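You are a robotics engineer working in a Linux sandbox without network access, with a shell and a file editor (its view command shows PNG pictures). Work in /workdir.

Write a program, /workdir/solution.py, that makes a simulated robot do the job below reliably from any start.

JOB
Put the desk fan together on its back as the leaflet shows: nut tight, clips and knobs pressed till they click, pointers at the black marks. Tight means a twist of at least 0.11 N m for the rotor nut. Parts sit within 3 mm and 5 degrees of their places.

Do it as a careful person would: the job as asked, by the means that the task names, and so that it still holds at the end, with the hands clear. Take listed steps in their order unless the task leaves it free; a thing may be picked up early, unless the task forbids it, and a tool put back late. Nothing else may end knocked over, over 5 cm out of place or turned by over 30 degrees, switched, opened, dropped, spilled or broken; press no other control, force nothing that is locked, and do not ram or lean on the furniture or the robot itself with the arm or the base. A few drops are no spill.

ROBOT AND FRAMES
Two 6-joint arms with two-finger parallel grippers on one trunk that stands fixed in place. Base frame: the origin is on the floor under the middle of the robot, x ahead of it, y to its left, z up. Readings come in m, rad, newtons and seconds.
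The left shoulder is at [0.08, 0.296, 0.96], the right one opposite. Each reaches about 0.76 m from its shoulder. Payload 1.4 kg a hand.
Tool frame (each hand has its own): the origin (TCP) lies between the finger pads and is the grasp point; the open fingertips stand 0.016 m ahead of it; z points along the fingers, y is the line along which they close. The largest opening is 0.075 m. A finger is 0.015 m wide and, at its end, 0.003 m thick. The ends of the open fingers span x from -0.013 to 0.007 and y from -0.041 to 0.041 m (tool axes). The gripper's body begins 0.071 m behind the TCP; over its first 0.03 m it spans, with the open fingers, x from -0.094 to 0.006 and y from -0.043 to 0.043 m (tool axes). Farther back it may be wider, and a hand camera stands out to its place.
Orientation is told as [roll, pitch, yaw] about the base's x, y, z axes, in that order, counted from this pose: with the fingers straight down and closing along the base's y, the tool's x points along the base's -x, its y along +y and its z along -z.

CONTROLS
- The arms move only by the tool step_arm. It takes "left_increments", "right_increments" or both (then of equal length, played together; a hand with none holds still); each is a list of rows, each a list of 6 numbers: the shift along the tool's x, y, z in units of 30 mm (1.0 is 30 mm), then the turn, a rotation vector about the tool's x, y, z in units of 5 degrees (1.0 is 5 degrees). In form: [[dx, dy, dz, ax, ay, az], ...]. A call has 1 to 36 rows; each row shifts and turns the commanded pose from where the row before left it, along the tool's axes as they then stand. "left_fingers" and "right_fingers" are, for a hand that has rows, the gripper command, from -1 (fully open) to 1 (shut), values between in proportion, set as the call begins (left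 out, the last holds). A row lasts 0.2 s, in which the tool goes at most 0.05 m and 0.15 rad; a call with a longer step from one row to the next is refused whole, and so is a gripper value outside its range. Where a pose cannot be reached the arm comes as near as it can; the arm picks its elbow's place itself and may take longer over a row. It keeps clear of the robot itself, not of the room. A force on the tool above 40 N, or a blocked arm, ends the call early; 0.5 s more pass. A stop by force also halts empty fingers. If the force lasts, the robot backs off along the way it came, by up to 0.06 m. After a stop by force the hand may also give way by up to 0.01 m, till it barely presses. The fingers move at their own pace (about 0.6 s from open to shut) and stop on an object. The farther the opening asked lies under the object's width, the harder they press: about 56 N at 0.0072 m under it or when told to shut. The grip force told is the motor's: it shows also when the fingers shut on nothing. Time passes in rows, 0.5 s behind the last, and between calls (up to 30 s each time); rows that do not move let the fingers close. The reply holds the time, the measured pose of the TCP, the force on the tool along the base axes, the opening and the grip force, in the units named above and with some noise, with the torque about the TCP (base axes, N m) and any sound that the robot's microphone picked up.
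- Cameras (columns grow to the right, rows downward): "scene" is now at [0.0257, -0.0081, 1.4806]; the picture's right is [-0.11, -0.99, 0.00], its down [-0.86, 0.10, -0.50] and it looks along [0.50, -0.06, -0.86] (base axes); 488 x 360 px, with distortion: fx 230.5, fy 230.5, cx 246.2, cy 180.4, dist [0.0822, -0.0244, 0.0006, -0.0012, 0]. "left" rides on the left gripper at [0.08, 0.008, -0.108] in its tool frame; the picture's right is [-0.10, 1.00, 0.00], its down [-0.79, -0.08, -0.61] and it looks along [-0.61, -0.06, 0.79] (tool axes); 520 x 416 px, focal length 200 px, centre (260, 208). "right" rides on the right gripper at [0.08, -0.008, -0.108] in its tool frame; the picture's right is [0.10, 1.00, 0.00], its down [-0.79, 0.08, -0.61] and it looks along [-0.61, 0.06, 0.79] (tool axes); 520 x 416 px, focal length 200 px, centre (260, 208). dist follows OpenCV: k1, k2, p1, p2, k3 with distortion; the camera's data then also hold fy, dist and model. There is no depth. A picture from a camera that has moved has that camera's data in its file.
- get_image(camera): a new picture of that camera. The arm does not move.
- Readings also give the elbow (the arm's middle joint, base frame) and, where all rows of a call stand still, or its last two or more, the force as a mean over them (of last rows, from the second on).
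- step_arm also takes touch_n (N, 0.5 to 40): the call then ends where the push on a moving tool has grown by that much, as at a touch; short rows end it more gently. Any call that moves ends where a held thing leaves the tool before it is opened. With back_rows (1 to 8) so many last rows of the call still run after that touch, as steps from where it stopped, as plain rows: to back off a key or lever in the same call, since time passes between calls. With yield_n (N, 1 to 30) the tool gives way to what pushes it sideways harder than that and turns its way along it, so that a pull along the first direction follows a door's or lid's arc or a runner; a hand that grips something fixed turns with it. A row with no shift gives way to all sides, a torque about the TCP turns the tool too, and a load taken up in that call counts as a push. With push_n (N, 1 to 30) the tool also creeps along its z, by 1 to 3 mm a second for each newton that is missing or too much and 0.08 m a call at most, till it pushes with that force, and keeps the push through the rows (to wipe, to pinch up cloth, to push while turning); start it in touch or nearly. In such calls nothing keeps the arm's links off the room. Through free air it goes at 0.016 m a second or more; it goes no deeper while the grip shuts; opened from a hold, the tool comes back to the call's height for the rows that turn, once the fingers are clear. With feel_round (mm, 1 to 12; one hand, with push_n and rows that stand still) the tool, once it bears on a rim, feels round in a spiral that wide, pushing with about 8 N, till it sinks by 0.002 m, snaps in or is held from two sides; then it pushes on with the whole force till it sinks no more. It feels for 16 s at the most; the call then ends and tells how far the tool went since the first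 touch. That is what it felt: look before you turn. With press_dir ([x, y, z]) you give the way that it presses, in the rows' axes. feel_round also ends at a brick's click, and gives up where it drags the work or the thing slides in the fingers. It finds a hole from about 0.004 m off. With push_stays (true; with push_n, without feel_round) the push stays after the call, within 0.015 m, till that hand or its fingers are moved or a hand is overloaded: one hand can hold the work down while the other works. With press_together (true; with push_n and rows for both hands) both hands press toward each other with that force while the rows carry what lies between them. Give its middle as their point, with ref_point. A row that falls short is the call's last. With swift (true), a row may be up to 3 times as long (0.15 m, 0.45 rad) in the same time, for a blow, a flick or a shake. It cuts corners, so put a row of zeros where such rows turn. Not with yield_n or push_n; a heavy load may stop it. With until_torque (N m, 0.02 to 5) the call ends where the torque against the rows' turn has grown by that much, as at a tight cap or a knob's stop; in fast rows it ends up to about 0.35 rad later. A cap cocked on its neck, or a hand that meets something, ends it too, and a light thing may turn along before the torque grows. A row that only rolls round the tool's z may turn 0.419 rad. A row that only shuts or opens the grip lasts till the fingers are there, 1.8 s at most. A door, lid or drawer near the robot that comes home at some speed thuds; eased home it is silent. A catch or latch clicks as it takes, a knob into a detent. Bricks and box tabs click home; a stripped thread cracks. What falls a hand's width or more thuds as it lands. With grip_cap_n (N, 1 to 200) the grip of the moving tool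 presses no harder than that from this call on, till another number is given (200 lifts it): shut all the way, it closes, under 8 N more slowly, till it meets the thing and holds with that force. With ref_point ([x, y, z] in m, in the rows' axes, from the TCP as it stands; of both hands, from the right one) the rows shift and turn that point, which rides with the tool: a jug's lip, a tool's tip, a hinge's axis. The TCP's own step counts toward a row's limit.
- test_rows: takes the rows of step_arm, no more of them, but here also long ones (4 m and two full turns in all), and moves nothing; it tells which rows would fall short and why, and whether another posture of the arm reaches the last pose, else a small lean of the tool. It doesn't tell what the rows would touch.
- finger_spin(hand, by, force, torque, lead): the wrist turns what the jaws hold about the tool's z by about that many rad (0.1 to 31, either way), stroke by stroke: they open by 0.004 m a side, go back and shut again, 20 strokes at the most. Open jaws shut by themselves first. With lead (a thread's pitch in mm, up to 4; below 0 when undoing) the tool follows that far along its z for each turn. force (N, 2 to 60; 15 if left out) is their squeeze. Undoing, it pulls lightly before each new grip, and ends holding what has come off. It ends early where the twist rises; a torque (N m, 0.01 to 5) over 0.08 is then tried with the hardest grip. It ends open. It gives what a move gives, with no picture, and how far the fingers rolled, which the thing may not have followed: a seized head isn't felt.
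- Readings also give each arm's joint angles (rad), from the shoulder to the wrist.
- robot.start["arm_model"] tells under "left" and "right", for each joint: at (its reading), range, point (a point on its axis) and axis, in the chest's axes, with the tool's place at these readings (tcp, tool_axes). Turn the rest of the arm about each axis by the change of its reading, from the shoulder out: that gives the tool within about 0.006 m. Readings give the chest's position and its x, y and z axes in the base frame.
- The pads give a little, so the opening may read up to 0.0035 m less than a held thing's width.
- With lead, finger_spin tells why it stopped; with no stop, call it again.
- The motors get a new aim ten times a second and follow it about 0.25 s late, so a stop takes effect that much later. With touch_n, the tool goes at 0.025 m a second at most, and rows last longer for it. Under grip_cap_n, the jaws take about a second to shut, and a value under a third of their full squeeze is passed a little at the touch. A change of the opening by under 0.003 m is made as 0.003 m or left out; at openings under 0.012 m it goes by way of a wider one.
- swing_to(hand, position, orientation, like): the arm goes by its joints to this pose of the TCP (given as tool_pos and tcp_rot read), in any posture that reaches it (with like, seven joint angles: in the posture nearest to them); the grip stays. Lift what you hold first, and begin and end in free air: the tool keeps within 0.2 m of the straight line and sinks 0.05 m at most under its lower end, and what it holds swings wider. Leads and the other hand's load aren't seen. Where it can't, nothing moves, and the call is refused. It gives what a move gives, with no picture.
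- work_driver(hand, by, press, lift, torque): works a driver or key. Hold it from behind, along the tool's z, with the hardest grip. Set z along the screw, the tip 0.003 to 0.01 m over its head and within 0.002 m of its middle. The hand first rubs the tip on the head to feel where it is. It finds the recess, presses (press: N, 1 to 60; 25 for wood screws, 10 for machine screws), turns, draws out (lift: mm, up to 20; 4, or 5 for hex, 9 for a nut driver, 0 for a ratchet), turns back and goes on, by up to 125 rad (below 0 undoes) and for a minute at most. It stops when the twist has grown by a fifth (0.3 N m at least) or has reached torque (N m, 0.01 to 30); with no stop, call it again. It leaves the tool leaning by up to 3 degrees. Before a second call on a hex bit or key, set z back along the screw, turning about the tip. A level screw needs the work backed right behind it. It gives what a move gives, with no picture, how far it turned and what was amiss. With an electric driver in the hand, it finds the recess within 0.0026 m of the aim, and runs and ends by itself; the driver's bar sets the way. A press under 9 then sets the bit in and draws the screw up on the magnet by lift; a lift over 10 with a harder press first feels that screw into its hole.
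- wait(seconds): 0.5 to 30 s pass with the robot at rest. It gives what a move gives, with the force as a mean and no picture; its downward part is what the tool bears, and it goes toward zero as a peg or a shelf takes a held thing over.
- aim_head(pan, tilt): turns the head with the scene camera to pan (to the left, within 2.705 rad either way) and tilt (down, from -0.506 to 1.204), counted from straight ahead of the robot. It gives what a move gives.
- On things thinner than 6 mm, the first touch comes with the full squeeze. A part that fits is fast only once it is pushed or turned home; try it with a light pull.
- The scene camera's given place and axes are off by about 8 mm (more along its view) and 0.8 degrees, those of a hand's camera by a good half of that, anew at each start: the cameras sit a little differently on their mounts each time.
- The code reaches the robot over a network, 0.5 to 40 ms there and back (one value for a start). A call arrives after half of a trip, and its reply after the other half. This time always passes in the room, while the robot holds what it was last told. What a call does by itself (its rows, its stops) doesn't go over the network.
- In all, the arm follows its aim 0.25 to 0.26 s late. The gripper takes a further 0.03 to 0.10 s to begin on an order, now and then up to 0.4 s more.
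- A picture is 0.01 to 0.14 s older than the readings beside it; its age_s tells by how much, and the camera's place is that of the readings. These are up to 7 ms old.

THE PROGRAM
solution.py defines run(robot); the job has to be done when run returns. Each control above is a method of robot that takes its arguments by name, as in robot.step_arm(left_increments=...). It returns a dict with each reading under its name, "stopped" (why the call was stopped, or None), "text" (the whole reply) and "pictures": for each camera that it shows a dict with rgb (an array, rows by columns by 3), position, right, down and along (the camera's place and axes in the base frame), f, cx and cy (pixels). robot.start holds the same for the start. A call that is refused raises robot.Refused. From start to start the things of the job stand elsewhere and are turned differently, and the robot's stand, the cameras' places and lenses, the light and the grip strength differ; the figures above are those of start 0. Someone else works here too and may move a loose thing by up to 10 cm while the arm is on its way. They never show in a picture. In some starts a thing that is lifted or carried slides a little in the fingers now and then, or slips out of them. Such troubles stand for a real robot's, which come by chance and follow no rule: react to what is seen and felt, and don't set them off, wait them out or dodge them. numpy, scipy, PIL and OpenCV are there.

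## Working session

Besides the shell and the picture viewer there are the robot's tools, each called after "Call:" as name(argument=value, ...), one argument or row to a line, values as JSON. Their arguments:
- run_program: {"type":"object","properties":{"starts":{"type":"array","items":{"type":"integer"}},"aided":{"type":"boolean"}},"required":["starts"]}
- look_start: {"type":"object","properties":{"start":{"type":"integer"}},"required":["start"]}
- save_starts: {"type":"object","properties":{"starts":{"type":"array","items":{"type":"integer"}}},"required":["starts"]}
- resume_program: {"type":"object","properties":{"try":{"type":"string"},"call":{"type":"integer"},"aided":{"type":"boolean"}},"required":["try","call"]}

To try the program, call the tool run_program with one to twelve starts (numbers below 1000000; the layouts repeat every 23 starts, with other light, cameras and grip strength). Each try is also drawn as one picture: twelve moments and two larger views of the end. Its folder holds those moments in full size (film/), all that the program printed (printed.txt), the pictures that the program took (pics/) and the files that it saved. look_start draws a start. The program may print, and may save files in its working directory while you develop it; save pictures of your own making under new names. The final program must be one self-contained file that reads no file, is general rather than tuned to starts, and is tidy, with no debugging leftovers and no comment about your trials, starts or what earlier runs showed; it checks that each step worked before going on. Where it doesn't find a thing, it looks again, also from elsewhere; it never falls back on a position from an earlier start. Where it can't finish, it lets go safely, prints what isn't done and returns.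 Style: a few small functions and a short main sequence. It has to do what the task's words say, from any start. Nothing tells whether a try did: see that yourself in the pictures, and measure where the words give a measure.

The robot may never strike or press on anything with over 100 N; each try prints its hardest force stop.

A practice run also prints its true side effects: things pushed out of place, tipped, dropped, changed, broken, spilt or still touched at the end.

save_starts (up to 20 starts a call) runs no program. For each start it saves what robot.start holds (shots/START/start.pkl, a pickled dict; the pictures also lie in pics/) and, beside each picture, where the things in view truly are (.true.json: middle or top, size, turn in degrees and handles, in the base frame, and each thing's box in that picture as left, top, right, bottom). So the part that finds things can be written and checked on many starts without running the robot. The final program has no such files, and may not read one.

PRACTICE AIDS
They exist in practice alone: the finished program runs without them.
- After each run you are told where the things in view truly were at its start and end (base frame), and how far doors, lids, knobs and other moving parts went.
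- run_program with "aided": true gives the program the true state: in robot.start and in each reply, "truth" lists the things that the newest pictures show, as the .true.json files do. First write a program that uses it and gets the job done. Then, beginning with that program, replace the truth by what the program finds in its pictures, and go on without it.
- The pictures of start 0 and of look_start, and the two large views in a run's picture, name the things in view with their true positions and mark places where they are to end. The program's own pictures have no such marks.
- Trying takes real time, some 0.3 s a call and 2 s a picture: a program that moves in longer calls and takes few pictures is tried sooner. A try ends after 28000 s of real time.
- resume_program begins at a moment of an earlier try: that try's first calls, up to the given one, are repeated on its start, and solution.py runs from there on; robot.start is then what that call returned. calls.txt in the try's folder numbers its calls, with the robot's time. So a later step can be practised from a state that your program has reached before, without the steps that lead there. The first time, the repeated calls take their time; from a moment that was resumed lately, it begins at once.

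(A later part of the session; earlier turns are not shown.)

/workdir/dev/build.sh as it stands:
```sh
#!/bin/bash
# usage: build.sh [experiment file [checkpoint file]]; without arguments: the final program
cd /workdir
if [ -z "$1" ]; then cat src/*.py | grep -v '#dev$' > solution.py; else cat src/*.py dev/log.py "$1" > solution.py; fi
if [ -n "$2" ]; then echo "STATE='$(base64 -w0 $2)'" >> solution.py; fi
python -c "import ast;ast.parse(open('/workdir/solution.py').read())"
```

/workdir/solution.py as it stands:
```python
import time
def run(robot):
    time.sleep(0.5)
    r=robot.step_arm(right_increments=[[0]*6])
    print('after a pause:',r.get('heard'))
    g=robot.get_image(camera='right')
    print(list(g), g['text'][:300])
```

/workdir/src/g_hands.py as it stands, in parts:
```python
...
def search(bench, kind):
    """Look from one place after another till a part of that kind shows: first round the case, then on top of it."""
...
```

```bash
cd /workdir && cat src/h* && cat src/d*
```

```text
# ---- The steps ----

def locate_case(bench):
    """Find the case with the head's camera, turning the head if need be."""
    for pan, tilt in ((0, 0.85), (0, 1.0), (0.3, 0.85), (-0.3, 0.85)):
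        bench.robot.aim_head(pan=pan, tilt=tilt)
        if bench.find_case():
            return
    raise Trouble("the case isn't to be seen")


def survey(bench):
    """Find the case and the parts, and learn where the cameras and the arms truly are."""
    for arm in bench.arms:
        arm.swing(arm.aim(over(bench, arm, *PARKED)))
    locate_case(bench)
    for arm in bench.arms[::-1]:
        calibrated, sightings = False, 0
        for lookout in LOOKOUTS:
            go_above(bench, arm, over(bench, arm, *lookout), opening=0.075)
            calibrated = calibrated or bench.calibrate(arm)
            before, view = bench.case, bench.look(arm)
            bench.loose = [Part(kind, bench.case @ inv(before) @ T) for kind, T in bench.loose]
            note_parts(bench, view, KINDS)
            sightings += view.sighted
            say(" survey", arm.side, calibrated, view.sighted, bench.last.count, round(bench.last.share, 2), mm(twist(bench.case)))  #dev
            if calibrated and sightings >= 2 and lookout is not LOOKOUTS[1]:
                break
        else:
            raise Mishap(f"the {arm.side} camera doesn't show the case")
    bench.home = bench.case
    say(" loose", *["%s %s" % (part.kind.name, mm(twist(part.pose))[[0, 1, 2, 3, 4]].round().astype(int)) for part in bench.loose])  #dev


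def pull_case(bench):
    """Bring the case near enough for the wrist to turn freely over the fan's shaft."""
    drag_case(bench, upright(bench.home[:3, 3] + [-0.085, -0.005, 0]))


def turn_case(bench):
    """Turn the case so that its knob shafts are in the left arm's reach, with all pegs over the board."""
    drag_case(bench, upright(bench.home[:3, 3] + [-0.044, 0.01, 0], np.pi / 2))


def lay_in(bench, kind, seat, entry):
    """Put on a part that sits by its own weight."""
    arm = take(bench, kind, seat)
    seat = engage(bench, arm, seat, entry, 0.004)
    if entry > seat[2, 3] + 0.01:
        touch(bench, arm, seat)
    release(arm)
    bench.loosen(0.002, 0.02)
    found = examine(bench, arm, kind, seat)
    if found is None:
        raise Mishap(f"the {kind.name} isn't on its seat")
    if norm((found - seat)[:3, 3]) > 0.003 or norm(found[:2, 2]) > 0.05:
        note(bench, Part(kind, bench.case @ found))
        raise Mishap(f"the {kind.name} doesn't sit flat")


def fit_rotor(bench):
    pull_case(bench)
    lay_in(bench, ROTOR, ROTOR_SEAT, THREAD_TOP)


def start_nut(bench):
    """Set the nut on the thread and give it its first turn."""
    arm = take(bench, NUT, NUT_SEAT)
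    engage(bench, arm, NUT_SEAT, THREAD_TOP, 0.0012)
    axis = shift((arm.pose @ arm.held)[:3, 3])
    tools = [axis @ spin(-yaw) @ inv(axis) @ arm.pose for yaw in np.arange(0.08, 1.3, 0.08)]
    bench.nut_on = True
    arm.lead([arm.q] + [arm.aim(T) for T in takewhile(lambda T: easy(arm, T), tools)], 6, until_torque=0.16)
    release(arm)


def look_at_nut(bench, arm):
    """How high the nut stands above its seat, and how far the case has turned since the last look."""
    bench.loosen(0.004, 0.1)
    yaw = yaw_of(bench.case)
    found = examine(bench, arm, NUT, NUT_HALFWAY)
    if found is None:
        raise Mishap("the nut isn't to be seen on the thread")
    return found[2, 3] - NUT_SEAT[2, 3], wrap(yaw_of(bench.case) - yaw)


def tighten_nut(bench):
    """Screw the nut down stroke by stroke. Pushing on it keeps the case from turning along.

    A stroke that ends by torque is followed by a short one without that limit. If the whole case then turns, the nut
    is tight.
    """
    home = (bench.case @ NUT_HALFWAY)[:3, 3]
    arm, tilt, headings = plan_turning(bench, NUT, home, 3.2)
    grips = [grip_pose(NUT, heading, tilt) for heading in headings]
    middle, stopped, proved = len(grips) // 2, False, False
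    say("turning", arm.side, len(grips), np.degrees(tilt))  #dev
    if norm(arm.pose[:2, 3] - home[:2]) > 0.03:
        go_above(bench, arm, shift(home) @ grips[middle], opening=opening_for(NUT))
    for _ in range(int(60 / (headings[0] - headings[-1]))):
        arc = grips[middle:] if stopped or proved else grips
        for grip in (grips[middle], arc[0]):
            arm.move(shift(home + 0.025 * UP) @ grip)
        height, turned = look_at_nut(bench, arm)
        if proved and turned < -0.08:
            if height > 0.002:
                raise Trouble("the nut is stuck on the thread")
            return
        place = (bench.case @ NUT_HALFWAY)[:3, 3]
        if stopped:
            stroke(arm, NUT, [shift(place) @ grip for grip in arc[:3]], 10)
            stopped, proved = False, True
        else:
            tools = [shift(p) @ grip for p, grip in zip(np.linspace(place, home, len(arc)), arc)]
            stopped, proved = stroke(arm, NUT, tools, 15, until_torque=0.16), False
    raise Mishap("the nut doesn't get tight")


def fit_nut(bench):
    pull_case(bench)
    if not bench.nut_on:
        start_nut(bench)
    tighten_nut(bench)


def fit_grille(bench):
    turn_case(bench)
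    lay_in(bench, GRILLE, GRILLE_SEAT, CASE_TOP)


def press_home(bench, arm, seat, pressed_before):
    """Press the part in the hand down its peg, harder and harder till it clicks, and let go."""
    name = arm.kind.name
    for force in (14, 19, 23, 27):
        if not arm.clicked:
            arm.press(force)
    say("  pressed", arm.heard, arm.force)  #dev
    home = arm.clicked or (pressed_before and is_fast(bench, arm, seat))
    release(arm)
    bench.loosen(0.003, 0.03)
    if not home:
        raise Mishap(f"the {name} doesn't click")


def snap_on(bench, kind, peg):
    """Put a clip or a knob on its peg and press it home. After a mishap it may stand there or have clicked already."""
    if not (bench.left.clicked or bench.right.clicked):
        seat = seat_on(peg)
        arm = regrip(bench, kind, seat) if peg in bench.on_pegs else None
        pressed_before = arm is not None
        if not pressed_before:
            bench.on_pegs.pop(peg, None)
            arm = take(bench, kind, seat)
            engage(bench, arm, seat, PEG_TOP, 0.003)
        bench.on_pegs[peg] = kind
        press_home(bench, arm, seat, pressed_before)
    bench.on_pegs[peg] = kind


def point_knob(bench, kind, shaft):
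    """Turn a knob till its pointer is at the mark, along the case's x axis. Pushing on it keeps the case in place."""
    seat = seat_on(shaft)
    arm, tilt, headings = plan_turning(bench, kind, (bench.case @ seat)[:3, 3], 1.7)
    middle, span = np.mean(headings), headings[0] - headings[-1]
    for _ in range(8):
        above = shift((bench.case @ seat)[:3, 3] + 0.03 * UP)
        if norm((arm.pose - above)[:2, 3]) > 0.03:
            go_above(bench, arm, above @ grip_pose(kind, middle, tilt), opening=opening_for(kind))
        arm.move(above @ grip_pose(kind, middle, tilt))
        found = examine(bench, arm, kind, seat)
        if found is None:
            raise Mishap(f"the {kind.name}'s pointer isn't to be seen")
        error = yaw_of(found)
        say("  pointer", np.degrees(error).round(1))  #dev
        if abs(error) < np.radians(2):
            return
        arc = np.linspace(0.5, -0.5, int(min(abs(error), span) / 0.1) + 3) * np.clip(error, -span, span)
        arm.move(above @ grip_pose(kind, middle + arc[0], tilt))
        bench.watch(arm)
        stroke(arm, kind, [shift((bench.case @ seat)[:3, 3]) @ grip_pose(kind, middle + yaw, tilt) for yaw in arc], 13)
        bench.loosen(0.002, 0.02)
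    raise Mishap(f"the {kind.name}'s pointer doesn't stay at the mark")


def recover(bench):
    """Empty the hands, lift them, and make sure of where the case is."""
    arm = max(bench.arms, key=lambda arm: arm.pose[0, 3])
    empty(bench, arm)
    arm.press(0)
    arm.grip(max(arm.gap, 0.044))
    lift(bench, arm)
    if not bench.look(arm).sighted:
        go_above(bench, arm, over(bench, arm, *LOOKOUTS[1]))
        if not bench.look(arm).sighted:
            park(bench, arm)
            locate_case(bench)


def persist(bench, step, *args):
    """Do a step, and try again after a mishap."""
    bench.left.heard = bench.right.heard = ""
    for attempt in range(7):
        try:
            if attempt:
                recover(bench)
            return step(bench, *args)
        except (Mishap, bench.robot.Refused) as mishap:
            print(f"Trying again: {mishap}.")
            say("MISHAP", mishap)  #dev
    raise Trouble("it failed too often")


def withdraw(bench):
    """Set down what is still held, and take both hands clear."""
    for arm in bench.arms:
        try:
            empty(bench, arm)
            park(bench, arm)
        except (Trouble, bench.robot.Refused) as trouble:
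            print(f"The {arm.side} hand stays where it is: {trouble}.")


STEPS = [("survey", survey), ("rotor", fit_rotor), ("nut", fit_nut), ("grille", fit_grille),
         *((f"clip {i + 1}", snap_on, CLIP, pin) for i, pin in enumerate(PINS)),
         ("blue knob", snap_on, BLUE_KNOB, SHAFTS[0]), ("blue pointer", point_knob, BLUE_KNOB, SHAFTS[0]),
         ("orange knob", snap_on, ORANGE_KNOB, SHAFTS[1]), ("orange pointer", point_knob, ORANGE_KNOB, SHAFTS[1])]


def run(robot):
    bench = Bench(robot)
    for i, (name, *step) in enumerate(STEPS):
        try:
            persist(bench, *step)
        except (Trouble, robot.Refused) as trouble:
            print(f"Stopped at the {name}: {trouble}. Not done: {', '.join(step[0] for step in STEPS[max(i, 1):])}.")
            break
    else:
        print("The fan is put together.")
    withdraw(bench)


# ---- Moving a soft arm ----

# The joints that move among those that are read, with their friction (rad of command) and stiffness (N m per rad).
JOINTS = [0, 1, 3, 4, 5, 6]
FRICTION = np.array([0.0025, 0.012, 0.008, 0.008, 0.005, 0.005])
STIFFNESS = np.array([80.0, 80.0, 80.0, 10.0, 10.0, 10.0])
WRIST_BEND = 0.13
# Elbow angles. Toward the stretched arm the hand strays from its readings, the more so the faster the elbow moves.
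STRETCHED, BENT = 0.3, 0.8


class Trouble(Exception):
    """The job can't go on."""


class Mishap(Trouble):
    """A step went wrong and may be tried again."""


class Arm:
    """One arm. Its true joint angles are the readings q, plus lasting offsets, plus the play seen at the last look."""

    def __init__(self, robot, side):
        model, chest = robot.start["arm_model"][side], np.array(robot.start["chest position"])
        self.robot, self.side = robot, side
        self.at = np.array(model["at"])[JOINTS]
        self.points = np.array(model["point"])[JOINTS] + chest
        self.axes = np.array(model["axis"])[JOINTS]
        self.axes /= norm(self.axes, axis=1, keepdims=True)
        self.tool = pose(turn(angle(np.array(model["tool_axes"]).T)), chest + model["tcp"])
        self.low, self.high = (np.array(model["range"])[JOINTS] + [0.05, -0.05]).T
        self.low[2] = STRETCHED + 0.15
        self.offset = np.array([0.0, 0.012, -0.015, 0.015, 0.0, 0.0])
        self.play, self.bend = np.zeros((2, 6))
        self.kind, self.held, self.heard = None, None, ""
        self.mount, self.gains = MOUNTS[side], None
        self.read(robot.start)
        self.command = self.q.copy()

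    def fk(self, q, jacobian=False):
        """The tool's pose at the joint angles q."""
        T, axes, points = np.eye(4), [], []
        for axis, point, a in zip(self.axes, self.points, q - self.at):
            axes.append(T[:3, :3] @ axis)
            points.append(apply(T, point))
            R = turn(axis * a)
            T = T @ pose(R, point - R @ point)
        T = T @ self.tool
        if jacobian:
            return T, np.c_[np.cross(axes, T[:3, 3] - np.array(points)), axes].T
        return T

    def ik(self, T, q):
        """Joint angles of the tool pose T near q, or None."""
        for _ in range(14):
            now, J = self.fk(q, True)
            error = gap_to(now, T)
            if norm(error) < 1e-5:
                return q
            step = np.linalg.solve(J.T @ J + 1e-5 * np.eye(6), J.T @ error)
            q = q + step / max(1, np.abs(step).max() / 0.4)
            q[2] = max(q[2], STRETCHED)
        return None

    def solve(self, T, margin=0.0):
        """Joint readings at which the tool truly has pose T, or None if out of range."""
        shoulder, wrist = self.bearing(T[:3, 3]) * self.axes[0, 2], self.swerve(T) * self.axes[5, 2].round()
        q = self.ik(T, np.array([shoulder, 0.8, 1.0, 1.1, 1.57, wrist]))
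        if q is None:
            return None
        q = q - self.offset - self.play
        return q if np.all(q > self.low + margin) and np.all(q < self.high - margin) else None

    def bearing(self, p):
        return np.arctan2(p[1] - self.points[0, 1], p[0] - self.points[0, 0])

    def swerve(self, T):
        """How far the tool's heading is from the line along which the arm reaches out."""
        return wrap(np.arctan2(-T[0, 1], T[1, 1]) - self.bearing(T[:3, 3]))

    def reach(self, p):
        return norm(p[:2] - self.points[0, :2])

    def read(self, reply):
        side = self.side
        told = pose(Rotation.from_euler("xyz", reply[side + "_tcp_rot"]).as_matrix() @ DOWN, reply[side + "_tool_pos"])
        self.locate(told, np.array(reply[side + "_joint angles"])[JOINTS])
        self.gap = reply[side + "_finger_gap"]
        self.heard += reply.get("heard") or ""
        self.force = np.array(reply[side + "_force"])  #dev
        self.moment = np.array(reply[side + "_moment"])  #dev

    def locate(self, told, q):
        """Refine rounded joint readings by the tool's told pose."""
        now, J = self.fk(q, True)
        weight = np.repeat([1e4, 2e3], 3)
        rows = np.vstack([J * weight[:, None], 200 * np.eye(6)])
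        self.q = q + np.linalg.lstsq(rows, np.r_[gap_to(now, told) * weight, np.zeros(6)], rcond=None)[0]

    @property
    def pose(self):
        return self.fk(self.q + self.offset + self.play)

    @property
    def holds(self):
        return self.kind is not None and -0.0045 < self.gap - 2 * self.kind.radius < 0.003

    @property
    def clicked(self):
        return "snap" in self.heard

    def swing(self, q):
        """Command joint angles outright. That also makes the command known after a call of either arm ended early."""
        T = self.fk(q)
        orientation = Rotation.from_matrix(T[:3, :3] @ DOWN).as_euler("xyz")
        self.read(self.robot.swing_to(hand=self.side, position=T[:3, 3].tolist(), orientation=orientation.tolist(),
                                      like=np.insert(q, 2, 0).tolist()))
        self.command, self.bend = q, np.zeros(6)

    def subdivide(self, path):
        """The command and the path after it, in steps that are short enough for a row each."""
        steps = [self.command]
        for q in path:
            span = gap_to(self.fk(steps[-1]), self.fk(q))
            elbow = abs(q[2] - steps[-1][2]) / max(min(q[2], steps[-1][2]) - STRETCHED, 0.1)
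            count = int(max(norm(span[:3]) / 0.045, norm(span[3:]) / 0.14, elbow / 0.08)) + 1
            steps += list(np.linspace(steps[-1], q, count + 1)[1:])
        return steps

    def follow(self, path, opening=None, **options):
        """Command a list of joint angles. Returns why the robot stopped early, if it did."""
        steps = self.subdivide(path)
        poses = [self.fk(q) for q in steps]
        rows = [(twist(inv(a) @ b) / np.repeat([0.03, np.radians(5)], 3)).tolist() for a, b in zip(poses, poses[1:])]
        if opening is not None:
            options[self.side + "_fingers"] = float(np.clip(1 - opening / 0.0375, -1, 1))
        for i in range(0, len(rows), 36):
            reply = self.robot.step_arm(**{self.side + "_increments": rows[i:i + 36]}, **options)
            self.read(reply)
            self.command = self.q if reply["stopped"] else steps[min(i + 36, len(rows))]
            if reply["stopped"]:
                self.swing(self.q)
                break
        if self.kind and not self.holds:
            name, self.kind = self.kind.name, None
            raise Mishap(f"the {name} isn't in the fingers")
        return reply["stopped"]

    def grip(self, opening, **options):
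        return self.follow([self.command], opening, **options)

    def line(self, goal, pace):
        """Joint readings along a straight line to the goal's, or by the joints where that leaves the range."""
        start = self.fk(self.q)
        span = gap_to(start, self.fk(goal))
        count = int(max(norm(span[:3]), np.abs(goal - self.q).max() / 3.2, norm(span[3:]) / 3.2) / pace) + 1
        path = [self.q]
        for t in np.arange(1, count + 1) / count:
            q = self.ik(moved(start, span * t), path[-1])
            if q is None or np.any(q < self.low - 0.04) or np.any(q > self.high + 0.04):
                break
            path.append(q)
        arrived = len(path) > 1 and np.abs(path[-1] - goal).max() < 0.01
        return path[1:] if arrived else np.linspace(self.q, goal, 2 * count + 1)[1:]

    def give(self, q, force):
        """How far the joints give way to a downward push. A leaning wrist is spared by pushing a little outward too."""
        T, J = self.fk(q, True)
        down, out = np.array([-force * UP, turn(self.bearing(T[:3, 3]) * UP)[:, 0]]) @ J[:3] / STIFFNESS
        return down - out * (down[3] - np.clip(down[3], -WRIST_BEND, WRIST_BEND)) / out[3]

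    def lead(self, path, push=0.0, **options):
        """Follow a path of readings with each joint's command ahead by its friction, pushing down with that force."""
        ahead, commands = np.clip(self.command - self.q - self.bend, -1.3 * FRICTION, 1.3 * FRICTION), []
        least, most = np.minimum(ahead, -FRICTION), np.maximum(ahead, FRICTION)
        for before, q in zip([self.q] + list(path), path):
            ahead = np.clip(ahead + 6 * (q - before), least, most)
            self.bend = self.give(q, push)
            commands.append(q + ahead + self.bend)
        return self.follow(commands, **options)

    def press(self, force, rows=3):
        """Push down with that force. The soft joints are commanded to where they then give way to."""
        self.bend = self.give(self.q, force)
        return self.follow(np.linspace(self.command, self.q + self.bend, rows + 1)[1:])

    def aim(self, T):
        q = self.solve(T)
        if q is None:
            raise Mishap(f"the {self.side} hand can't reach {T[:3, 3].round(3)}")
        return q

    def move(self, T, pace=0.025, **options):
        if self.lead(self.line(self.aim(T), pace), **options):
            raise Mishap(f"the {self.side} hand met something on its way")

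    def settle(self, T):
        """Move slowly to the pose T, and again if friction has left the tool beside it."""
        aim = T
        for tolerance in (0.003, 0.003, 0.0055, 0.0055):
            self.move(aim, 0.007)
            miss = gap_to(self.pose, T)[:3]
            say("   settle", mm(-miss))  #dev
            if norm(miss) < tolerance:
                return
            aim = shift(0.4 * miss.clip(-0.005, 0.005)) @ aim

    def drawn_back(self, T, elbow=BENT):
        """The pose T, drawn back toward the shoulder till it is in reach with the elbow bent that much."""
        back = -turn(self.bearing(T[:3, 3]) * UP)[:, 0]
        for distance in np.arange(0, 0.08, 0.005):
            q = self.solve(shift(back * distance) @ T)
            if q is not None and q[2] > elbow:
                return shift(back * distance) @ T
        return T

    def rise(self, height, pace=0.025):
        """Go up to that height, as straight as the reach allows."""
        if self.pose[2, 3] < height - 0.01:
            elbow = min(BENT, self.q[2] - 0.15)
            self.move(self.drawn_back(shift((height - self.pose[2, 3]) * UP) @ self.pose, elbow), pace)

    def strain(self, T):
        """How near the pose brings the joints to their limits."""
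        q = self.solve(T, 0.03)
        if q is None:
            return np.inf
        return np.exp(-np.minimum(q - self.low, self.high - q) / 0.12).sum() + 0.25 * np.exp((BENT - q[2]) / 0.12)
```

```bash
cd /workdir && cat src/e* && dev/build.sh dev/deaf.py runs/040_start35/ck_302.pkl && ls runs | tail -20
```

```text
# ---- Keeping track of the case and the arms ----

OFFSET_SPREAD = np.array([0.02, 0.03, 0.03, 0.035, 0.035, 0.05])
PLAY = np.array([0.003, 0.002, 0.002, 0.003, 0.003, 0.003])


def lever(frame, point):
    """Maps a shift and turn about the point (base axes) to a twist of the frame in its own axes."""
    R = frame[:3, :3].T
    return np.block([[R, R @ np.cross(frame[:3, 3] - point, np.eye(3))], [0 * R, R]])


class Bench:
    """Both arms and what is known of the work. One Kalman filter holds the joints' offsets and the case's pose."""

    def __init__(self, robot):
        self.robot = robot
        self.arms = self.left, self.right = Arm(robot, "left"), Arm(robot, "right")
        self.case = self.home = None
        self.spread = np.diag(np.r_[OFFSET_SPREAD, OFFSET_SPREAD, 0.02, 0.02, 0.015, 0.05] ** 2)
        self.loose, self.on_pegs, self.nut_on = [], {}, False

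    @property
    def level(self):
        """The height of the board. Till the case is found, that of a usual table."""
        return 0.75 if self.case is None else self.case[2, 3]

    def loosen(self, distance, yaw):
        """Allow for the case having slid."""
        self.spread[12:, 12:] += np.diag([distance, distance, 0, yaw]) ** 2

    def without_fitted(self, view):
        """The view with the clips and knobs on their pegs hidden."""
        for peg, kind in self.on_pegs.items():
            view = view.without(apply(self.case @ seat_on(peg), hull(kind)))
        return view

    def look(self, arm):
        """A view from the hand's camera, placed by the case where that shows in it."""
        picture = self.robot.get_image(camera=arm.side)["pictures"][arm.side]
        if arm.gains is None:
            arm.gains = white_balance(picture["rgb"].astype(np.float32))
        view = View(picture, arm.gains)
        arm.locate(view.pose @ inv(MOUNTS[arm.side]), arm.q)
        arm.play = np.zeros(6)
        view.pose = arm.pose @ arm.mount
        hide_gripper(view, arm.mount, arm.gap)
        clear = self.without_fitted(view)
        if arm.kind:
            clear = clear.without(apply(arm.pose @ arm.held, hull(arm.kind)))
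        view.sighted = self.sight(arm, clear)
        view.pose = arm.pose @ arm.mount
        keep(self, arm, view)  #dev
        return view

    def watch(self, arm):
        """A view in which the case has to show."""
        for _ in range(2):
            view = self.look(arm)
            if view.sighted:
                return view
            self.loosen(0.01, 0.1)
        raise Mishap("the case isn't where it was")

    def calibrate(self, arm):
        """Find the camera's true place on the hand from the outline of the fingers."""
        view = View(self.robot.get_image(camera=arm.side)["pictures"][arm.side])
        view.image = np.minimum(view.image, 0.55 * np.percentile(view.image[100:250], 75))
        E = finger_edges(arm.gap)
        fit = Fit(view, inv(MOUNTS[arm.side]), lambda eye: E, [0.005] * 3 + [0.007] * 3, (20, 14, 8, 4, 2))
        if fit.share > 0.65:
            arm.mount = inv(fit.pose)
        return fit.share > 0.65

    def case_model(self, eye):
        return case_edges(eye, [peg for peg in PINS + SHAFTS if peg not in self.on_pegs])

    def fit_case(self, view, guess, spread):
        fit = Fit(view, guess, self.case_model, spread, (8, 5, 3, 2))
        if fit.share < 0.75:
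            other = Fit(view, guess, self.case_model, spread, (8, 5, 3, 2), seek_case(view, guess, spread))
            return other if other.count > fit.count else fit
        return fit

    def sight(self, arm, view):
        """Fit the case in the view and update the filter. The arm's pose then holds relative to the case."""
        tool, J = arm.fk(arm.q + arm.offset, True)
        by_joints = -lever(self.case, tool[:3, 3]) @ J
        first = 6 * self.arms.index(arm)
        H = np.zeros((6, 16))
        H[:, first:first + 6] = by_joints
        H[[0, 1, 2, 5], [12, 13, 14, 15]] = 1
        S = H @ self.spread @ H.T + by_joints * PLAY ** 2 @ by_joints.T + np.diag([0.0007] * 3 + [0.001] * 3) ** 2
        guess = inv(view.pose) @ self.case
        fit = self.fit_case(view, guess, S)
        self.last = fit  #dev
        if fit.share < 0.5 or fit.count < 40:
            return False
        gain = self.spread @ H.T @ inv(S)
        change = gain @ twist(inv(guess) @ fit.pose)
        self.spread = self.spread - gain @ (S - inv(inv(S) + fit.information)) @ gain.T
        self.left.offset = self.left.offset + change[:6]
        self.right.offset = self.right.offset + change[6:12]
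        self.case = self.case @ upright(change[12:15], change[15])
        arm.play = np.linalg.lstsq(J, gap_to(arm.pose, self.case @ inv(arm.mount @ fit.pose)), rcond=None)[0]
        return True

    def find_case(self):
        """Find the case with the head's camera, as a mint patch with the right outline."""
        picture = self.robot.get_image(camera="scene")["pictures"]["scene"]
        view = View(picture, white_balance(picture["rgb"].astype(np.float32)))
        mint = (mintness(view) > 0.5).astype(np.uint8)
        patches = cv2.findContours(mint, cv2.RETR_EXTERNAL, cv2.CHAIN_APPROX_NONE)[0]
        fits = []
        for patch in sorted(patches, key=cv2.contourArea)[-2:]:
            m = cv2.moments(cv2.convexHull(patch))
            ray = np.r_[(np.array([m["m10"], m["m01"]]) / (m["m00"] + 1e-6) - view.centre) / view.focal, 1]
            middle = apply(view.pose, ray * view.focal[0] * np.sqrt(0.047 / (m["m00"] + 1)))
            for yaw in np.arange(12) * np.pi / 6:
                guess = inv(view.pose) @ upright(middle, yaw) @ shift([-0.025, 0, -0.04])
                depth = np.r_[guess[:3, :3].T @ ray * 0.04, 0, 0, 0]
                S = np.diag([0.01, 0.01, 0.01, 0.015, 0.015, 0.15]) ** 2 + np.outer(depth, depth)
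                fits.append(Fit(view, guess, self.case_model, S * 4, (5, 3, 2, 2), seek_case(view, guess, S)))
        fit = max(fits, key=lambda fit: fit.count, default=None)
        self.last = fit  #dev
        if fit is None or fit.share < 0.5:
            return False
        found = view.pose @ fit.pose
        self.case = upright(np.r_[found[:2, 3], (found if self.case is None else self.case)[2, 3]], yaw_of(found))
        self.loosen(0.01, 0.03)
        return True
049_start999983
050_start999983
051_start2300
051_start2301
051_start2302
051_start2303
051_start2304
051_start2305
051_start2306
051_start2307
051_start2308
051_start2309
051_start2313
051_start2317
052_start2305
053_start2305
054_start2305
055_start2305
056_start2305
057_start2305
```

Call:
resume_program(
  try="040_start35",
  call=302,
  aided=true,
)

```text
start 35: the program ran to its end; ended at 1213 s after 610 calls; force stops 0; side effects: none; picture: runs/058_start35/film.png
truly, at the start (base frame, m): fan rotor middle [0.649, 0.161, 0.76], turned -90.0 degrees; front grille middle [0.645, -0.27, 0.758], turned -90.0 degrees; rotor nut middle [0.535, 0.1, 0.755], turned 180.0 degrees; grille clip middle [0.51, -0.2, 0.754], turned 180.0 degrees; grille clip middle [0.495, -0.265, 0.754], turned 180.0 degrees; grille clip middle [0.535, -0.425, 0.746], turned -52.0 degrees; grille clip middle [0.49, 0.16, 0.754], turned 180.0 degrees; speed knob middle [0.535, 0.225, 0.756], turned -55.0 degrees; timer knob middle [0.475, 0.225, 0.756], turned -55.0 degrees; yellow t-shirt middle [0.593, 0.41, 0.792], its own corners (two of the hem, then the upper outer ends) [[0.704, 0.435, 0.795], [0.701, 0.36, 0.789], [0.621, 0.343, 0.791], [0.624, 0.473, 0.792]], the middle of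 its top edge [0.705, 0.412, 0.791], 27% lying open
truly, at the end (base frame, m): fan rotor middle [0.45, -0.029, 0.783], turned -113.0 degrees; front grille middle [0.448, -0.026, 0.821], turned -44.0 degrees; rotor nut middle [0.45, -0.026, 0.803], turned -106.0 degrees; grille clip middle [0.534, -0.074, 0.832], turned -157.0 degrees; grille clip middle [0.4, -0.112, 0.818], turned -160.0 degrees; grille clip middle [0.362, 0.023, 0.814], turned 41.0 degrees; grille clip middle [0.496, 0.061, 0.828], turned 163.0 degrees; speed knob middle [0.534, 0.224, 0.756], turned -55.0 degrees; timer knob middle [0.474, 0.224, 0.756], turned -55.0 degrees; yellow t-shirt middle [0.593, 0.41, 0.792], its own corners (two of the hem, then the upper outer ends) [[0.704, 0.435, 0.795], [0.701, 0.36, 0.789], [0.621, 0.343, 0.791], [0.624, 0.473, 0.792]], the middle of its top edge [0.705, 0.412, 0.791], 27% lying open; folded t-shirt middle [0.613, 0.402, 0.771], turned -89.0 degrees; folded t-shirt middle [0.611, 0.405, 0.75], turned -91.0 degrees; desk fan case middle [0.445, -0.001, 0.786], turned 16.0 degrees
Trying again: the clip doesn't click.
Trying again: the clip doesn't click.
Trying again: the clip doesn't click.
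Trying again: the clip doesn't click.
Trying again: the clip doesn't click.
Trying again: the clip doesn't click.
Trying again: the clip doesn't click.
Trying again: the clip doesn't click.
Trying again: the clip doesn't click.
Trying again: the clip doesn't click.
Trying again: the clip doesn't click.
Trying again: the clip doesn't click.
Trying again: the clip doesn't click.
Trying again: the clip doesn't click.
Trying again: the case isn't where it was.
Trying again: the clip doesn't click.
Trying again: the clip doesn't click.
Trying again: the clip doesn't click.
Trying again: the clip doesn't click.
Trying again: the clip doesn't click.
Trying again: the case isn't where it was.
STOPPED at clip 4 it failed too often
```

```bash
cd /workdir && grep -nE "=====|pulled|fast|MISHAP|FINAL|pressed|GAVE" runs/058_start35/dbg.txt | head -120
```

```text
1:302 ===== clip 1
12:330   pressed  [ 0.6 -0.7  3.2]
13:333 MISHAP the clip doesn't click
16:347   pressed  [ 3.1 -2.1  6. ]
17:352   pulled [-0.6  0.8  6.8  0.2  0.3  0.1] [ 6.5 -2.6 -1.4]
18:353   fast False 6.7 0.64 TRUE [0 1 8] t0 y163
19:357 MISHAP the clip doesn't click
24:372   pressed snap [-1.3  0.8 -0.8]
25:382   pulled [-9.5  6.9  4.   2.   2.9  0.2] [-4.   1.6 -4.2]
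26:383   fast False 4.1 0.47 TRUE [0 1 3] t1 y162
27:387 MISHAP the clip doesn't click
30:401   pressed snap [-6.2  2.2 24.4]
31:408   pulled [-5.1  5.2  4.   1.2  1.7  0.3] [-3.3  1.4 -4.1]
32:409   fast False 3.3 0.49 TRUE [0 0 3] t1 y159
33:413 MISHAP the clip doesn't click
36:427   pressed snap [-4.   1.9 25.4]
37:437   pulled [-6.5  3.3  4.2  0.8  1.8  0. ] [-0.1  1.  -4.7]
38:438   fast False 3.5 0.47 TRUE [1 1 3] t1 y155
39:442 MISHAP the clip doesn't click
42:456   pressed snap [ 0.9 -1.2 27.1]
43:466   pulled [-8.3  8.1  5.2  1.9  2.4  0.3] [-3.1  2.4 -5.6]
44:467   fast False 4.6 0.42 TRUE [0 1 4] t2 y151
45:471 MISHAP the clip doesn't click
49:486   pressed snap [-1.2  0.  24.2]
50:495   pulled [-4.8  2.2  4.1  0.9  1.3 -0. ] [ 0.2  0.  -4.6]
51:496   fast True 0.6 0.53 TRUE [0 1 3] t2 y148
52:500 ===== clip 2
61:524   pressed  [-2.8 -0.5  4.5]
62:527 MISHAP the clip doesn't click
65:541   pressed  [ 0.2 -0.6  4.2]
66:544   pulled [ 0.  -1.2  5.5 -0.   0.4 -0.1] [ 2.6  1.5 -1.5]
67:545   fast False 4.4 0.91 TRUE [0 0 6] t0 y179
68:549 MISHAP the clip doesn't click
73:564   pressed snap [-0.5 -0.1 27.2]
74:569   pulled [ 0.1 -3.4  4.3 -0.3  0.2 -0.2] [ 0.2 -0.4 -4.8]
75:570   fast False 2.0 0.74 TRUE [ 0 -1  3] t1 y-179
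76:574 MISHAP the clip doesn't click
79:588   pressed snap [ 3.   1.9 26.7]
80:594   pulled [-1.2 -1.8  4.8 -0.3  0.3  0. ] [ 1.1 -0.3 -5. ]
81:595   fast False 2.8 0.76 TRUE [ 0 -1  3] t1 y-177
82:599 MISHAP the clip doesn't click
85:613   pressed snap [ 0.3  0.9 24.7]
86:618   pulled [-0.8 -3.6  4.2 -0.2  0.4 -0.1] [ 2.8  2.2 -4.8]
87:619   fast True 1.8 0.75 TRUE [0 0 2] t1 y-176
88:623 ===== clip 3
98:647   pressed  [-4.  -1.5  2.7]
99:650 MISHAP the clip doesn't click
102:664   pressed  [0.5 0.8 3.1]
103:667   pulled [ 0.1 -0.2  5.  -0.1  0.   0.1] [-1.9 -0.3 -0.8]
104:668   fast False 4.1 0.87 TRUE [0 0 6] t0 y179
105:672 MISHAP the clip doesn't click
109:686   pressed snap [ 0.5  0.6 25.6]
110:690   pulled [-3.5 -5.   6.  -1.   1.  -0.2] [-6.6 -2.  -4. ]
111:691   fast False 2.5 0.57 TRUE [1 0 5] t2 y-180
112:695 MISHAP the clip doesn't click
115:709   pressed snap [-0.5 -0.6 24.9]
116:712   pulled [-2.2 -2.2  4.8 -0.5  0.6 -0. ] [-3.9 -1.1 -2. ]
117:713   fast False 2.4 0.64 TRUE [0 1 4] t2 y-177
118:717 MISHAP the clip doesn't click
122:732   pressed snap [-1.8  0.  25.1]
123:736   pulled [-1.  -2.6  4.6 -0.4  0.5  0. ] [-0.2 -0.1 -3.4]
124:737   fast True 1.4 0.75 TRUE [0 2 2] t1 y-175
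125:741 ===== clip 4
133:760 MISHAP the case isn't where it was
144:797   pressed  [-2.2 -2.1  1.6]
145:800 MISHAP the clip doesn't click
148:816   pressed  [-0.2  0.   4.5]
149:820   pulled [ 3.3 -0.8  5.3 -0.4 -0.6  0.1] [ 0.4  0.6 -1.5]
150:821   fast False 5.0 0.84 TRUE [0 0 2] t1 y23
151:825 MISHAP the clip doesn't click
154:839   pressed  [-0.2 -0.1 27.3]
155:844   pulled [ 3.  -1.2  5.1 -0.3 -0.2  0. ] [ 1.2  0.6 -1.4]
156:845   fast False 3.6 0.64 TRUE [0 1 0] t3 y21
157:849 MISHAP the clip doesn't click
161:865   pressed snap [ 0.2  3.2 24.9]
162:868   pulled [-1.  -0.3  4.9 -0.   0.5  0.1] [ 1.4  0.7 -3. ]
163:869   fast False 4.8 0.43 TRUE [ 0  1 -4] t4 y23
164:873 MISHAP the clip doesn't click
167:887   pressed snap [ 0.7  1.9 25.3]
168:891   pulled [-2.8 -1.   4.1 -0.1  0.8  0.1] [-2.1 -3.3 -2.6]
169:892   fast False 3.9 0.35 TRUE [ 2  2 -6] t5 y25
170:896 MISHAP the clip doesn't click
171:909 MISHAP the case isn't where it was
172:909 GAVE UP it failed too often
173:912 FINAL ro:[-3  3  1] t6 y-129 nu: gr:[0 4 1] t6 y-60 cl:[1 4 6] t6 y147 cl:[ 1  4 -4] t6 y-176 cl:[ 0  5 10] t6 y-173 cl:[ 1  3 -8] t6 y25 bl:[  94 -193  -68] t0 y-71 or:[111 -45 -68] t0 y-71
```

View /workdir/runs/058_start35/film.png

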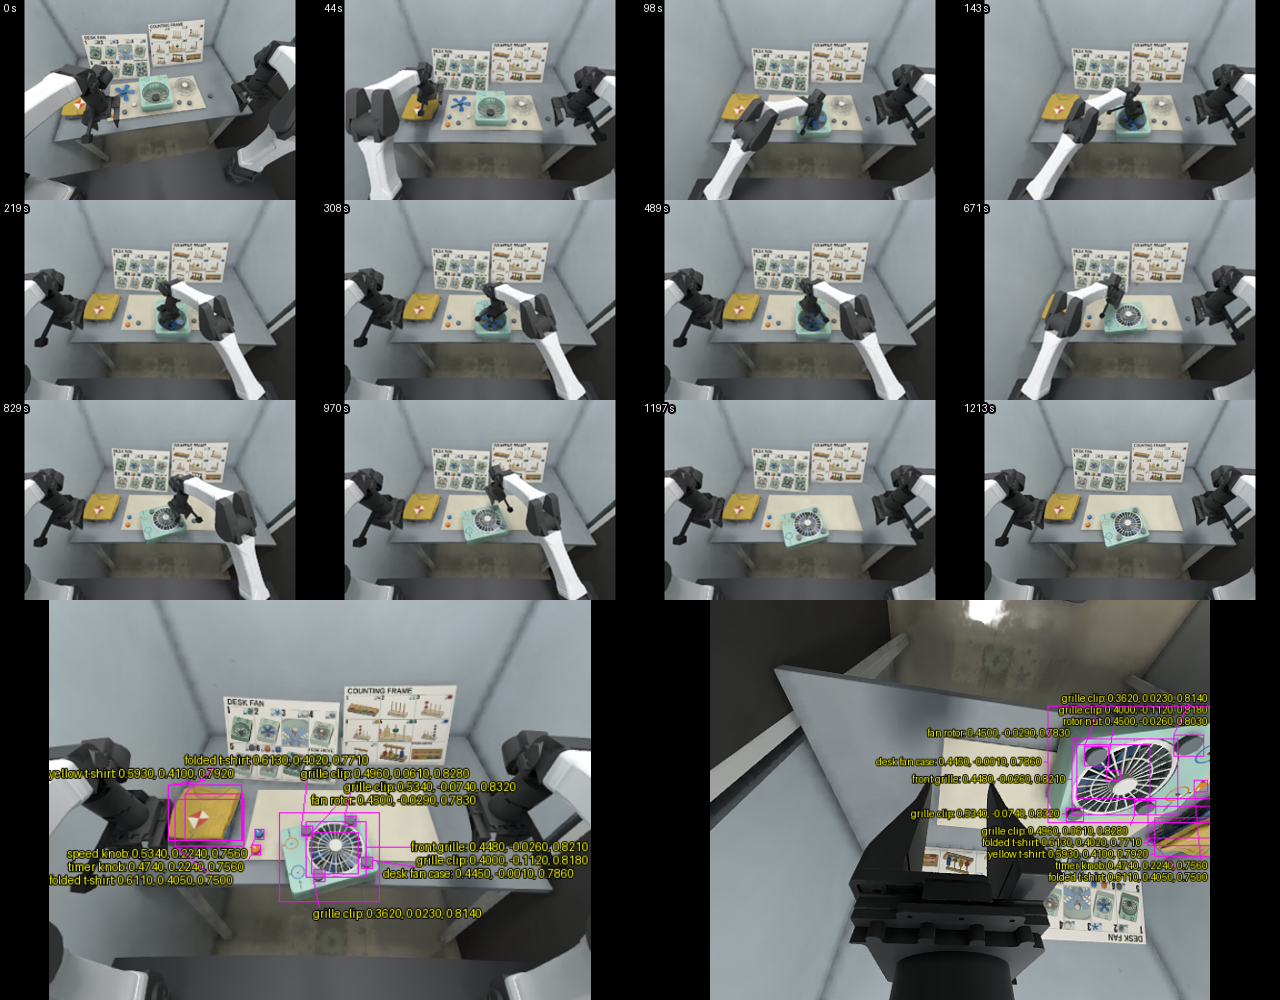

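```bash
cd /workdir; sed -n 1,60p runs/058_start35/dbg.txt
```

```text
302 ===== clip 1
308 pick clip left 2.21 [494.1 141.  742.7   0.    0.    0. ] [ 0. 32.]
310   refit True 54 0.83 [-2.4  0.4 -0.1  0.   0.1 -0. ]
311    settle [-2.   1.  -0.4]
312   gap 0.0299 [-0.9  0.7  2.3] [-1.7  0.1 -0. ]
315   hold False True 34 34 1.0 [ 0.3 -0.   0.8 -0.   0.2  0. ]
317   hold False True 34 34 1.0 [-0.2 -0.1  0.4  0.   0.1 -0. ]
319   hover [ 0.9  1.  11.5]
321   hover [ 0.8  1.3 11.1]
323   hover [ 1.3  2.5 10.5]
326   peck 0 [-0.3 -0.4 -6.6] [ 3.6 -1.1  6.1] TRUE [ 1  1 -7] t0 y162
330   pressed  [ 0.6 -0.7  3.2]
333 MISHAP the clip doesn't click
341   examine True 56 0.86 [-0.1 -0.   1.8  0.  -0.   0.4] TRUE [0 0 1] t0 y162
342    settle [-0.2  1.4  0.7]
347   pressed  [ 3.1 -2.1  6. ]
352   pulled [-0.6  0.8  6.8  0.2  0.3  0.1] [ 6.5 -2.6 -1.4]
353   fast False 6.7 0.64 TRUE [0 1 8] t0 y163
357 MISHAP the clip doesn't click
365   examine True 55 0.85 [-0.1  0.1  1.6  0.  -0.  -0. ] TRUE [0 1 1] t0 y163
366    settle [ 1.3 -0.3  2. ]
369 HEARD snap
371 STOPPED stopped in row 3 (left hand): the arm was blocked; the commanded pose is now the measured one
372   pressed snap [-1.3  0.8 -0.8]
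382   pulled [-9.5  6.9  4.   2.   2.9  0.2] [-4.   1.6 -4.2]
383   fast False 4.1 0.47 TRUE [0 1 3] t1 y162
387 MISHAP the clip doesn't click
395   examine True 53 0.83 [ 0.  -0.   0.4  0.  -0.   0. ] TRUE [0 0 0] t0 y161
396    settle [-0.7 -0.5  2.8]
401   pressed snap [-6.2  2.2 24.4]
408   pulled [-5.1  5.2  4.   1.2  1.7  0.3] [-3.3  1.4 -4.1]
409   fast False 3.3 0.49 TRUE [0 0 3] t1 y159
413 MISHAP the clip doesn't click
421   examine True 52 0.81 [ 0.  -0.   0.7 -0.  -0.  -0. ] TRUE [-1 -1  0] t0 y158
422    settle [-0.3 -0.5 -0.2]
427   pressed snap [-4.   1.9 25.4]
437   pulled [-6.5  3.3  4.2  0.8  1.8  0. ] [-0.1  1.  -4.7]
438   fast False 3.5 0.47 TRUE [1 1 3] t1 y155
442 MISHAP the clip doesn't click
450   examine True 55 0.86 [-0.   0.   0.7 -0.  -0.   0. ] TRUE [0 0 0] t0 y154
451    settle [-0.8  2.1 -0.6]
456   pressed snap [ 0.9 -1.2 27.1]
466   pulled [-8.3  8.1  5.2  1.9  2.4  0.3] [-3.1  2.4 -5.6]
467   fast False 4.6 0.42 TRUE [0 1 4] t2 y151
471 MISHAP the clip doesn't click
479   examine True 54 0.84 [-0.  -0.   0.7  0.   0.  -0. ] TRUE [1 1 0] t0 y150
480    settle [-2.6  0.3 -3.1]
481    settle [-0.9 -0.5 -0.3]
486   pressed snap [-1.2  0.  24.2]
495   pulled [-4.8  2.2  4.1  0.9  1.3 -0. ] [ 0.2  0.  -4.6]
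496   fast True 0.6 0.53 TRUE [0 1 3] t2 y148
500 ===== clip 2
506 pick clip right 0.49 [ 480.2 -284.8  744.4    0.     0.    -0. ] [0. 4.]
508   refit True 56 0.88 [-0.3 -1.3 -1.   0.  -0.   0. ]
509    settle [-0.9  0.8 -0.8]
510   gap 0.0292 [-0.8  0.3  2.2] [-1.  -0.2 -0.7]
513   hold False True 26 25 0.96 [ 0.3  0.   0.1  0.  -0.  -0. ]
515   hold False True 24 23 0.89 [ 0.2  0.  -0.2 -0.  -0.  -0. ]
517   hover [ 0.8  0.1 10.2]
520   peck 0 [-0.1 -0.8 -6.9] [-0.7 -0.1  5.5] TRUE [ 0  0 -6] t0 y179
```

```bash
cd /workdir && diff src_051/g_hands.py src/g_hands.py; diff src_051/h_steps.py src/h_steps.py; diff src_051/e_bench.py src/e_bench.py; diff src_051/d_arm.py src/d_arm.py; cat dev/log.py
```

```text
256c256,259
<     """Whether the part that touches its peg has gone down on it, if need be under a firmer push."""
---
>     """Whether the part that touches its peg has gone down on it, if need be under a firmer push.
> 
>     That push is eased before looking, since a click isn't heard while a picture is taken.
>     """
259a263
>         arm.press(6)
322a327,345
> 
> 
> def is_fast(bench, arm, seat):
>     """Try the part in the hand with a light pull. If it is fast, the case comes along instead of staying behind."""
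>     arm.press(0)
>     bench.look(arm)
>     start, height = arm.pose, off(bench, arm, seat)[2]
>     span = arm.line(arm.aim(shift(0.005 * UP) @ start), 0.002)
>     step = (span[-1] - arm.q) / 2
>     arm.lead(span)
>     for _ in range(16):
>         if arm.pose[2, 3] < start[2, 3] + 0.004:
>             arm.follow([arm.command + step])
>     bench.loosen(0.005, 0.05)
>     say("  pulled", mm(gap_to(start, arm.pose)), arm.force)  #dev
>     fast = bench.look(arm).sighted and off(bench, arm, seat)[2] < height + 0.002
>     say("  fast", fast, round(1000 * (off(bench, arm, seat)[2] - height), 1), round(bench.last.share, 2), rel(arm.kind, seat))  #dev
>     arm.press(6)
>     return fast
133c133
< def press_home(bench, arm):
---
> def press_home(bench, arm, seat, pressed_before):
139a140
>     home = arm.clicked or (pressed_before and is_fast(bench, arm, seat))
142c143
<     if not arm.clicked:
---
>     if not home:
149,150c150,153
<         arm = regrip(bench, kind, seat_on(peg)) if peg in bench.on_pegs else None
<         if arm is None:
---
>         seat = seat_on(peg)
>         arm = regrip(bench, kind, seat) if peg in bench.on_pegs else None
>         pressed_before = arm is not None
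>         if not pressed_before:
152,153c155,156
<             arm = take(bench, kind, seat_on(peg))
<             engage(bench, arm, seat_on(peg), PEG_TOP, 0.003)
---
>             arm = take(bench, kind, seat)
>             engage(bench, arm, seat, PEG_TOP, 0.003)
155c158
<         press_home(bench, arm)
---
>         press_home(bench, arm, seat, pressed_before)
42,44c42
<         reply = self.robot.get_image(camera=arm.side)
<         picture = reply["pictures"][arm.side]
<         arm.heard += reply.get("heard") or ""
---
>         picture = self.robot.get_image(camera=arm.side)["pictures"][arm.side]
import pickle,base64,zlib
_out=open('dbg.txt','w')
np.set_printoptions(linewidth=200,suppress=True,precision=4)
def say(*a): print(_N[0],*a,file=_out,flush=True)
def mm(x): return np.r_[np.asarray(x)[:3]*1000,np.degrees(np.asarray(x)[3:])].round(1)
def AT(x,y,z,h,t): return pose(attitude(np.radians(h),np.radians(t)),(x,y,z))
_N=[0]; _T=[None]
class Logged:
    def __init__(s,robot):
        s._r=robot; s.start=robot.start; s.Refused=robot.Refused; s._f=open('log.pkl','wb')
        pickle.dump(('start',{},robot.start,None),s._f)
    def __getattr__(s,name):
        f=getattr(s._r,name)
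        def g(*a,**k):
            r=f(*a,**k); _N[0]+=1
            pickle.dump((name,k,r,None),s._f); s._f.flush()
            if r.get('truth'): _T[0]=r['truth']
            if r.get('stopped'): say('STOPPED',r['stopped'])
            if r.get('heard'): say('HEARD',r['heard'])
            return r
        return g
def true(name):
    c=[x for x in _T[0] or [] if 'case' in x['name']]
    W=upright(np.r_[c[0]['centre'][:2],0.748],np.radians(c[0]['yaw']+90))@shift([-0.025,0,0]) if c else np.eye(4)
    for x in _T[0] or []:
        if name in x['name'] and 'centre' in x: say('   TRUE',x['name'],x['centre'],'yaw',x['yaw'],'tilt',x.get('tilt'),x.get('foot_top_z'),'rel',(apply(inv(W),x['centre'])*1000).round(1))
def _plain(x):
    if isinstance(x,Kind): return ('KIND',x.name)
    if isinstance(x,Part): return ('PART',x.kind.name,x.pose)
    if isinstance(x,list): return [_plain(y) for y in x]
    if isinstance(x,dict): return {k:_plain(y) for k,y in x.items()}
    return x
def _rich(x):
    K={k.name:k for k in (ROTOR,NUT,GRILLE,CLIP)+KNOBS}
    if isinstance(x,tuple) and isinstance(x[0],str): return K[x[1]] if x[0]=='KIND' else Part(K[x[1]],x[2])
    if isinstance(x,list): return [_rich(y) for y in x]
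    if isinstance(x,dict): return {k:_rich(y) for k,y in x.items()}
    return x
def checkpoint(b):
    st=[{k:_plain(v) for k,v in o.__dict__.items() if k not in('robot','arms','left','right','last','reply')} for o in (b,b.left,b.right)]
    open('ck_%d.pkl'%_N[0],'wb').write(pickle.dumps((_N[0],st)))
def restore(robot):
    _N[0],st=pickle.loads(base64.b64decode(STATE))
    b=Bench.__new__(Bench); b.arms=b.left,b.right=Arm.__new__(Arm),Arm.__new__(Arm)
    for o,d in zip((b,b.left,b.right),st):
        o.__dict__.update({k:_rich(v) for k,v in d.items()}); o.robot=robot; o.__dict__.setdefault('bend',np.zeros(6))
    b.__dict__.setdefault('on_pegs',{}); b.__dict__.setdefault('nut_on',True)
    return b
def show(view,*fits):
    S=3; im=cv2.resize((view.image*(0.75+0.25*view.free[...,None])).clip(0,255).astype(np.uint8)[:,:,::-1],None,fx=S,fy=S,interpolation=cv2.INTER_CUBIC)
    for fit in fits:
        X=apply(fit.pose,fit.edges[:,:3])
        for i,p in enumerate(view.project(X)):
            if X[i,2]>0.02 and np.abs(p).max()<2000:
                x,y=np.round((p+0.5)*S-0.5).astype(int).tolist()
                cv2.rectangle(im,(x,y),(x+1,y+1),(0,0,255) if fit.hit[i] else (0,255,255),-1)
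    cv2.imwrite('ov_%03d.jpg'%_N[0],im[::-1,::-1],[1,92])
_lk=open('looks.pkl','wb')
def keep(b,arm,view):
    d=dict(view.__dict__); d['image']=view.image.astype(np.float16); d['free']=view.free.astype(np.uint8)
    pickle.dump(dict(n=_N[0],view=d,case=b.case,tool=arm.pose,held=arm.held,kind=arm.kind and arm.kind.name,gap=arm.gap,mount=arm.mount,truth=_T[0],side=arm.side,play=arm.play,offset=arm.offset,q=arm.q,bend=arm.bend,pegs=list(b.on_pegs)),_lk); _lk.flush()

_NAMES={'rotor':'fan rotor','nut':'rotor nut','grille':'front grille','clip':'grille clip','blue knob':'speed knob','orange knob':'timer knob'}
_HALF={'rotor':0.012,'nut':0.007,'grille':0.010,'clip':0.006,'blue knob':0.008,'orange knob':0.008}
def rel(kind,T):
    c=[x for x in _T[0] or [] if 'case' in x['name']]
    if not c: return ''
    W=upright(np.r_[c[0]['centre'][:2],0.748],np.radians(c[0]['yaw']+90))@shift([-0.025,0,0])
    P=[((apply(inv(W),x['centre'])-T[:3,3]-_HALF[kind.name]*UP)*1000,x) for x in _T[0] if x['name']==_NAMES[kind.name]]
    if not P: return ''
    p,x=min(P,key=lambda a:norm(a[0]))
    return 'TRUE %s t%d y%d'%(p.round().astype(int),x['tilt'],wrap(x['yaw']-c[0]['yaw'],360))
```

```bash
cd /workdir && grep -h "examine" runs/058_start35/dbg.txt | awk '{$1=$1};1' | cut -c1-110; echo; grep -l "doesn't click" runs/*/printed.txt; echo; for r in runs/040_start3[3-6] runs/03[5-9]_start*; do [ -f $r/dbg.txt ] && awk '/===== blue knob/{f=1} f&&/examine/{print}' $r/dbg.txt; done | python -c "
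import sys,re,numpy as np
z=[]
for l in sys.stdin:
    m=re.search(r'examine True \d+ [\d.]+ \[([^\]]*)\]',l)
    if m: z.append(float(m.group(1).split()[2]))
print(len(z),np.percentile(z,[0,5,25,50,75,95,100]))
"
```

```text
341 examine True 56 0.86 [-0.1 -0. 1.8 0. -0. 0.4] TRUE [0 0 1] t0 y162
365 examine True 55 0.85 [-0.1 0.1 1.6 0. -0. -0. ] TRUE [0 1 1] t0 y163
395 examine True 53 0.83 [ 0. -0. 0.4 0. -0. 0. ] TRUE [0 0 0] t0 y161
421 examine True 52 0.81 [ 0. -0. 0.7 -0. -0. -0. ] TRUE [-1 -1 0] t0 y158
450 examine True 55 0.86 [-0. 0. 0.7 -0. -0. 0. ] TRUE [0 0 0] t0 y154
479 examine True 54 0.84 [-0. -0. 0.7 0. 0. -0. ] TRUE [1 1 0] t0 y150
535 examine True 49 0.77 [ 0. -0.1 1.9 0. 0. 0. ] TRUE [0 0 1] t0 y179
557 examine True 49 0.77 [ 0.1 -0. 2.1 -0. -0. 0. ] TRUE [0 1 1] t0 y179
582 examine True 47 0.73 [ 0.1 -0.1 1.3 0. 0. 0.1] TRUE [0 0 0] t0 y-179
607 examine True 47 0.73 [ 0.1 -0.1 1.3 0. 0. 0.3] TRUE [ 0 -1 0] t0 y-177
658 examine True 47 0.73 [0. 0.1 0.4 0. 0. 0. ] TRUE [0 0 1] t0 y178
680 examine True 52 0.81 [ 0.1 0.1 0.2 -0. 0. -0. ] TRUE [0 0 1] t0 y178
703 examine True 54 0.83 [ 0. 0.1 -1. -0. 0. -0. ] TRUE [0 0 0] t0 y-179
725 examine True 50 0.78 [ 0. 0.2 -1.3 -0. -0. 0. ] TRUE [0 0 0] t0 y-176
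810 examine True 41 0.64 [-0.1 0.1 1.3 0. -0. -0. ] TRUE [0 1 1] t0 y22
833 examine True 48 0.76 [-0. 0. 2.4 -0. -0. 0. ] TRUE [0 0 1] t0 y23
859 examine True 45 0.7 [-0.2 -0.2 1. -0. -0. 0. ] TRUE [ 1 -1 1] t0 y21
881 examine True 47 0.73 [ 0.1 0.1 0.4 -0. -0. -0. ] TRUE [0 0 0] t0 y23

runs/031_start1/printed.txt
runs/037_start14/printed.txt
runs/051_start2305/printed.txt
runs/058_start35/printed.txt

109 [-0.6 -0.1  0.1  0.3  0.5  1.1  1.9]
```

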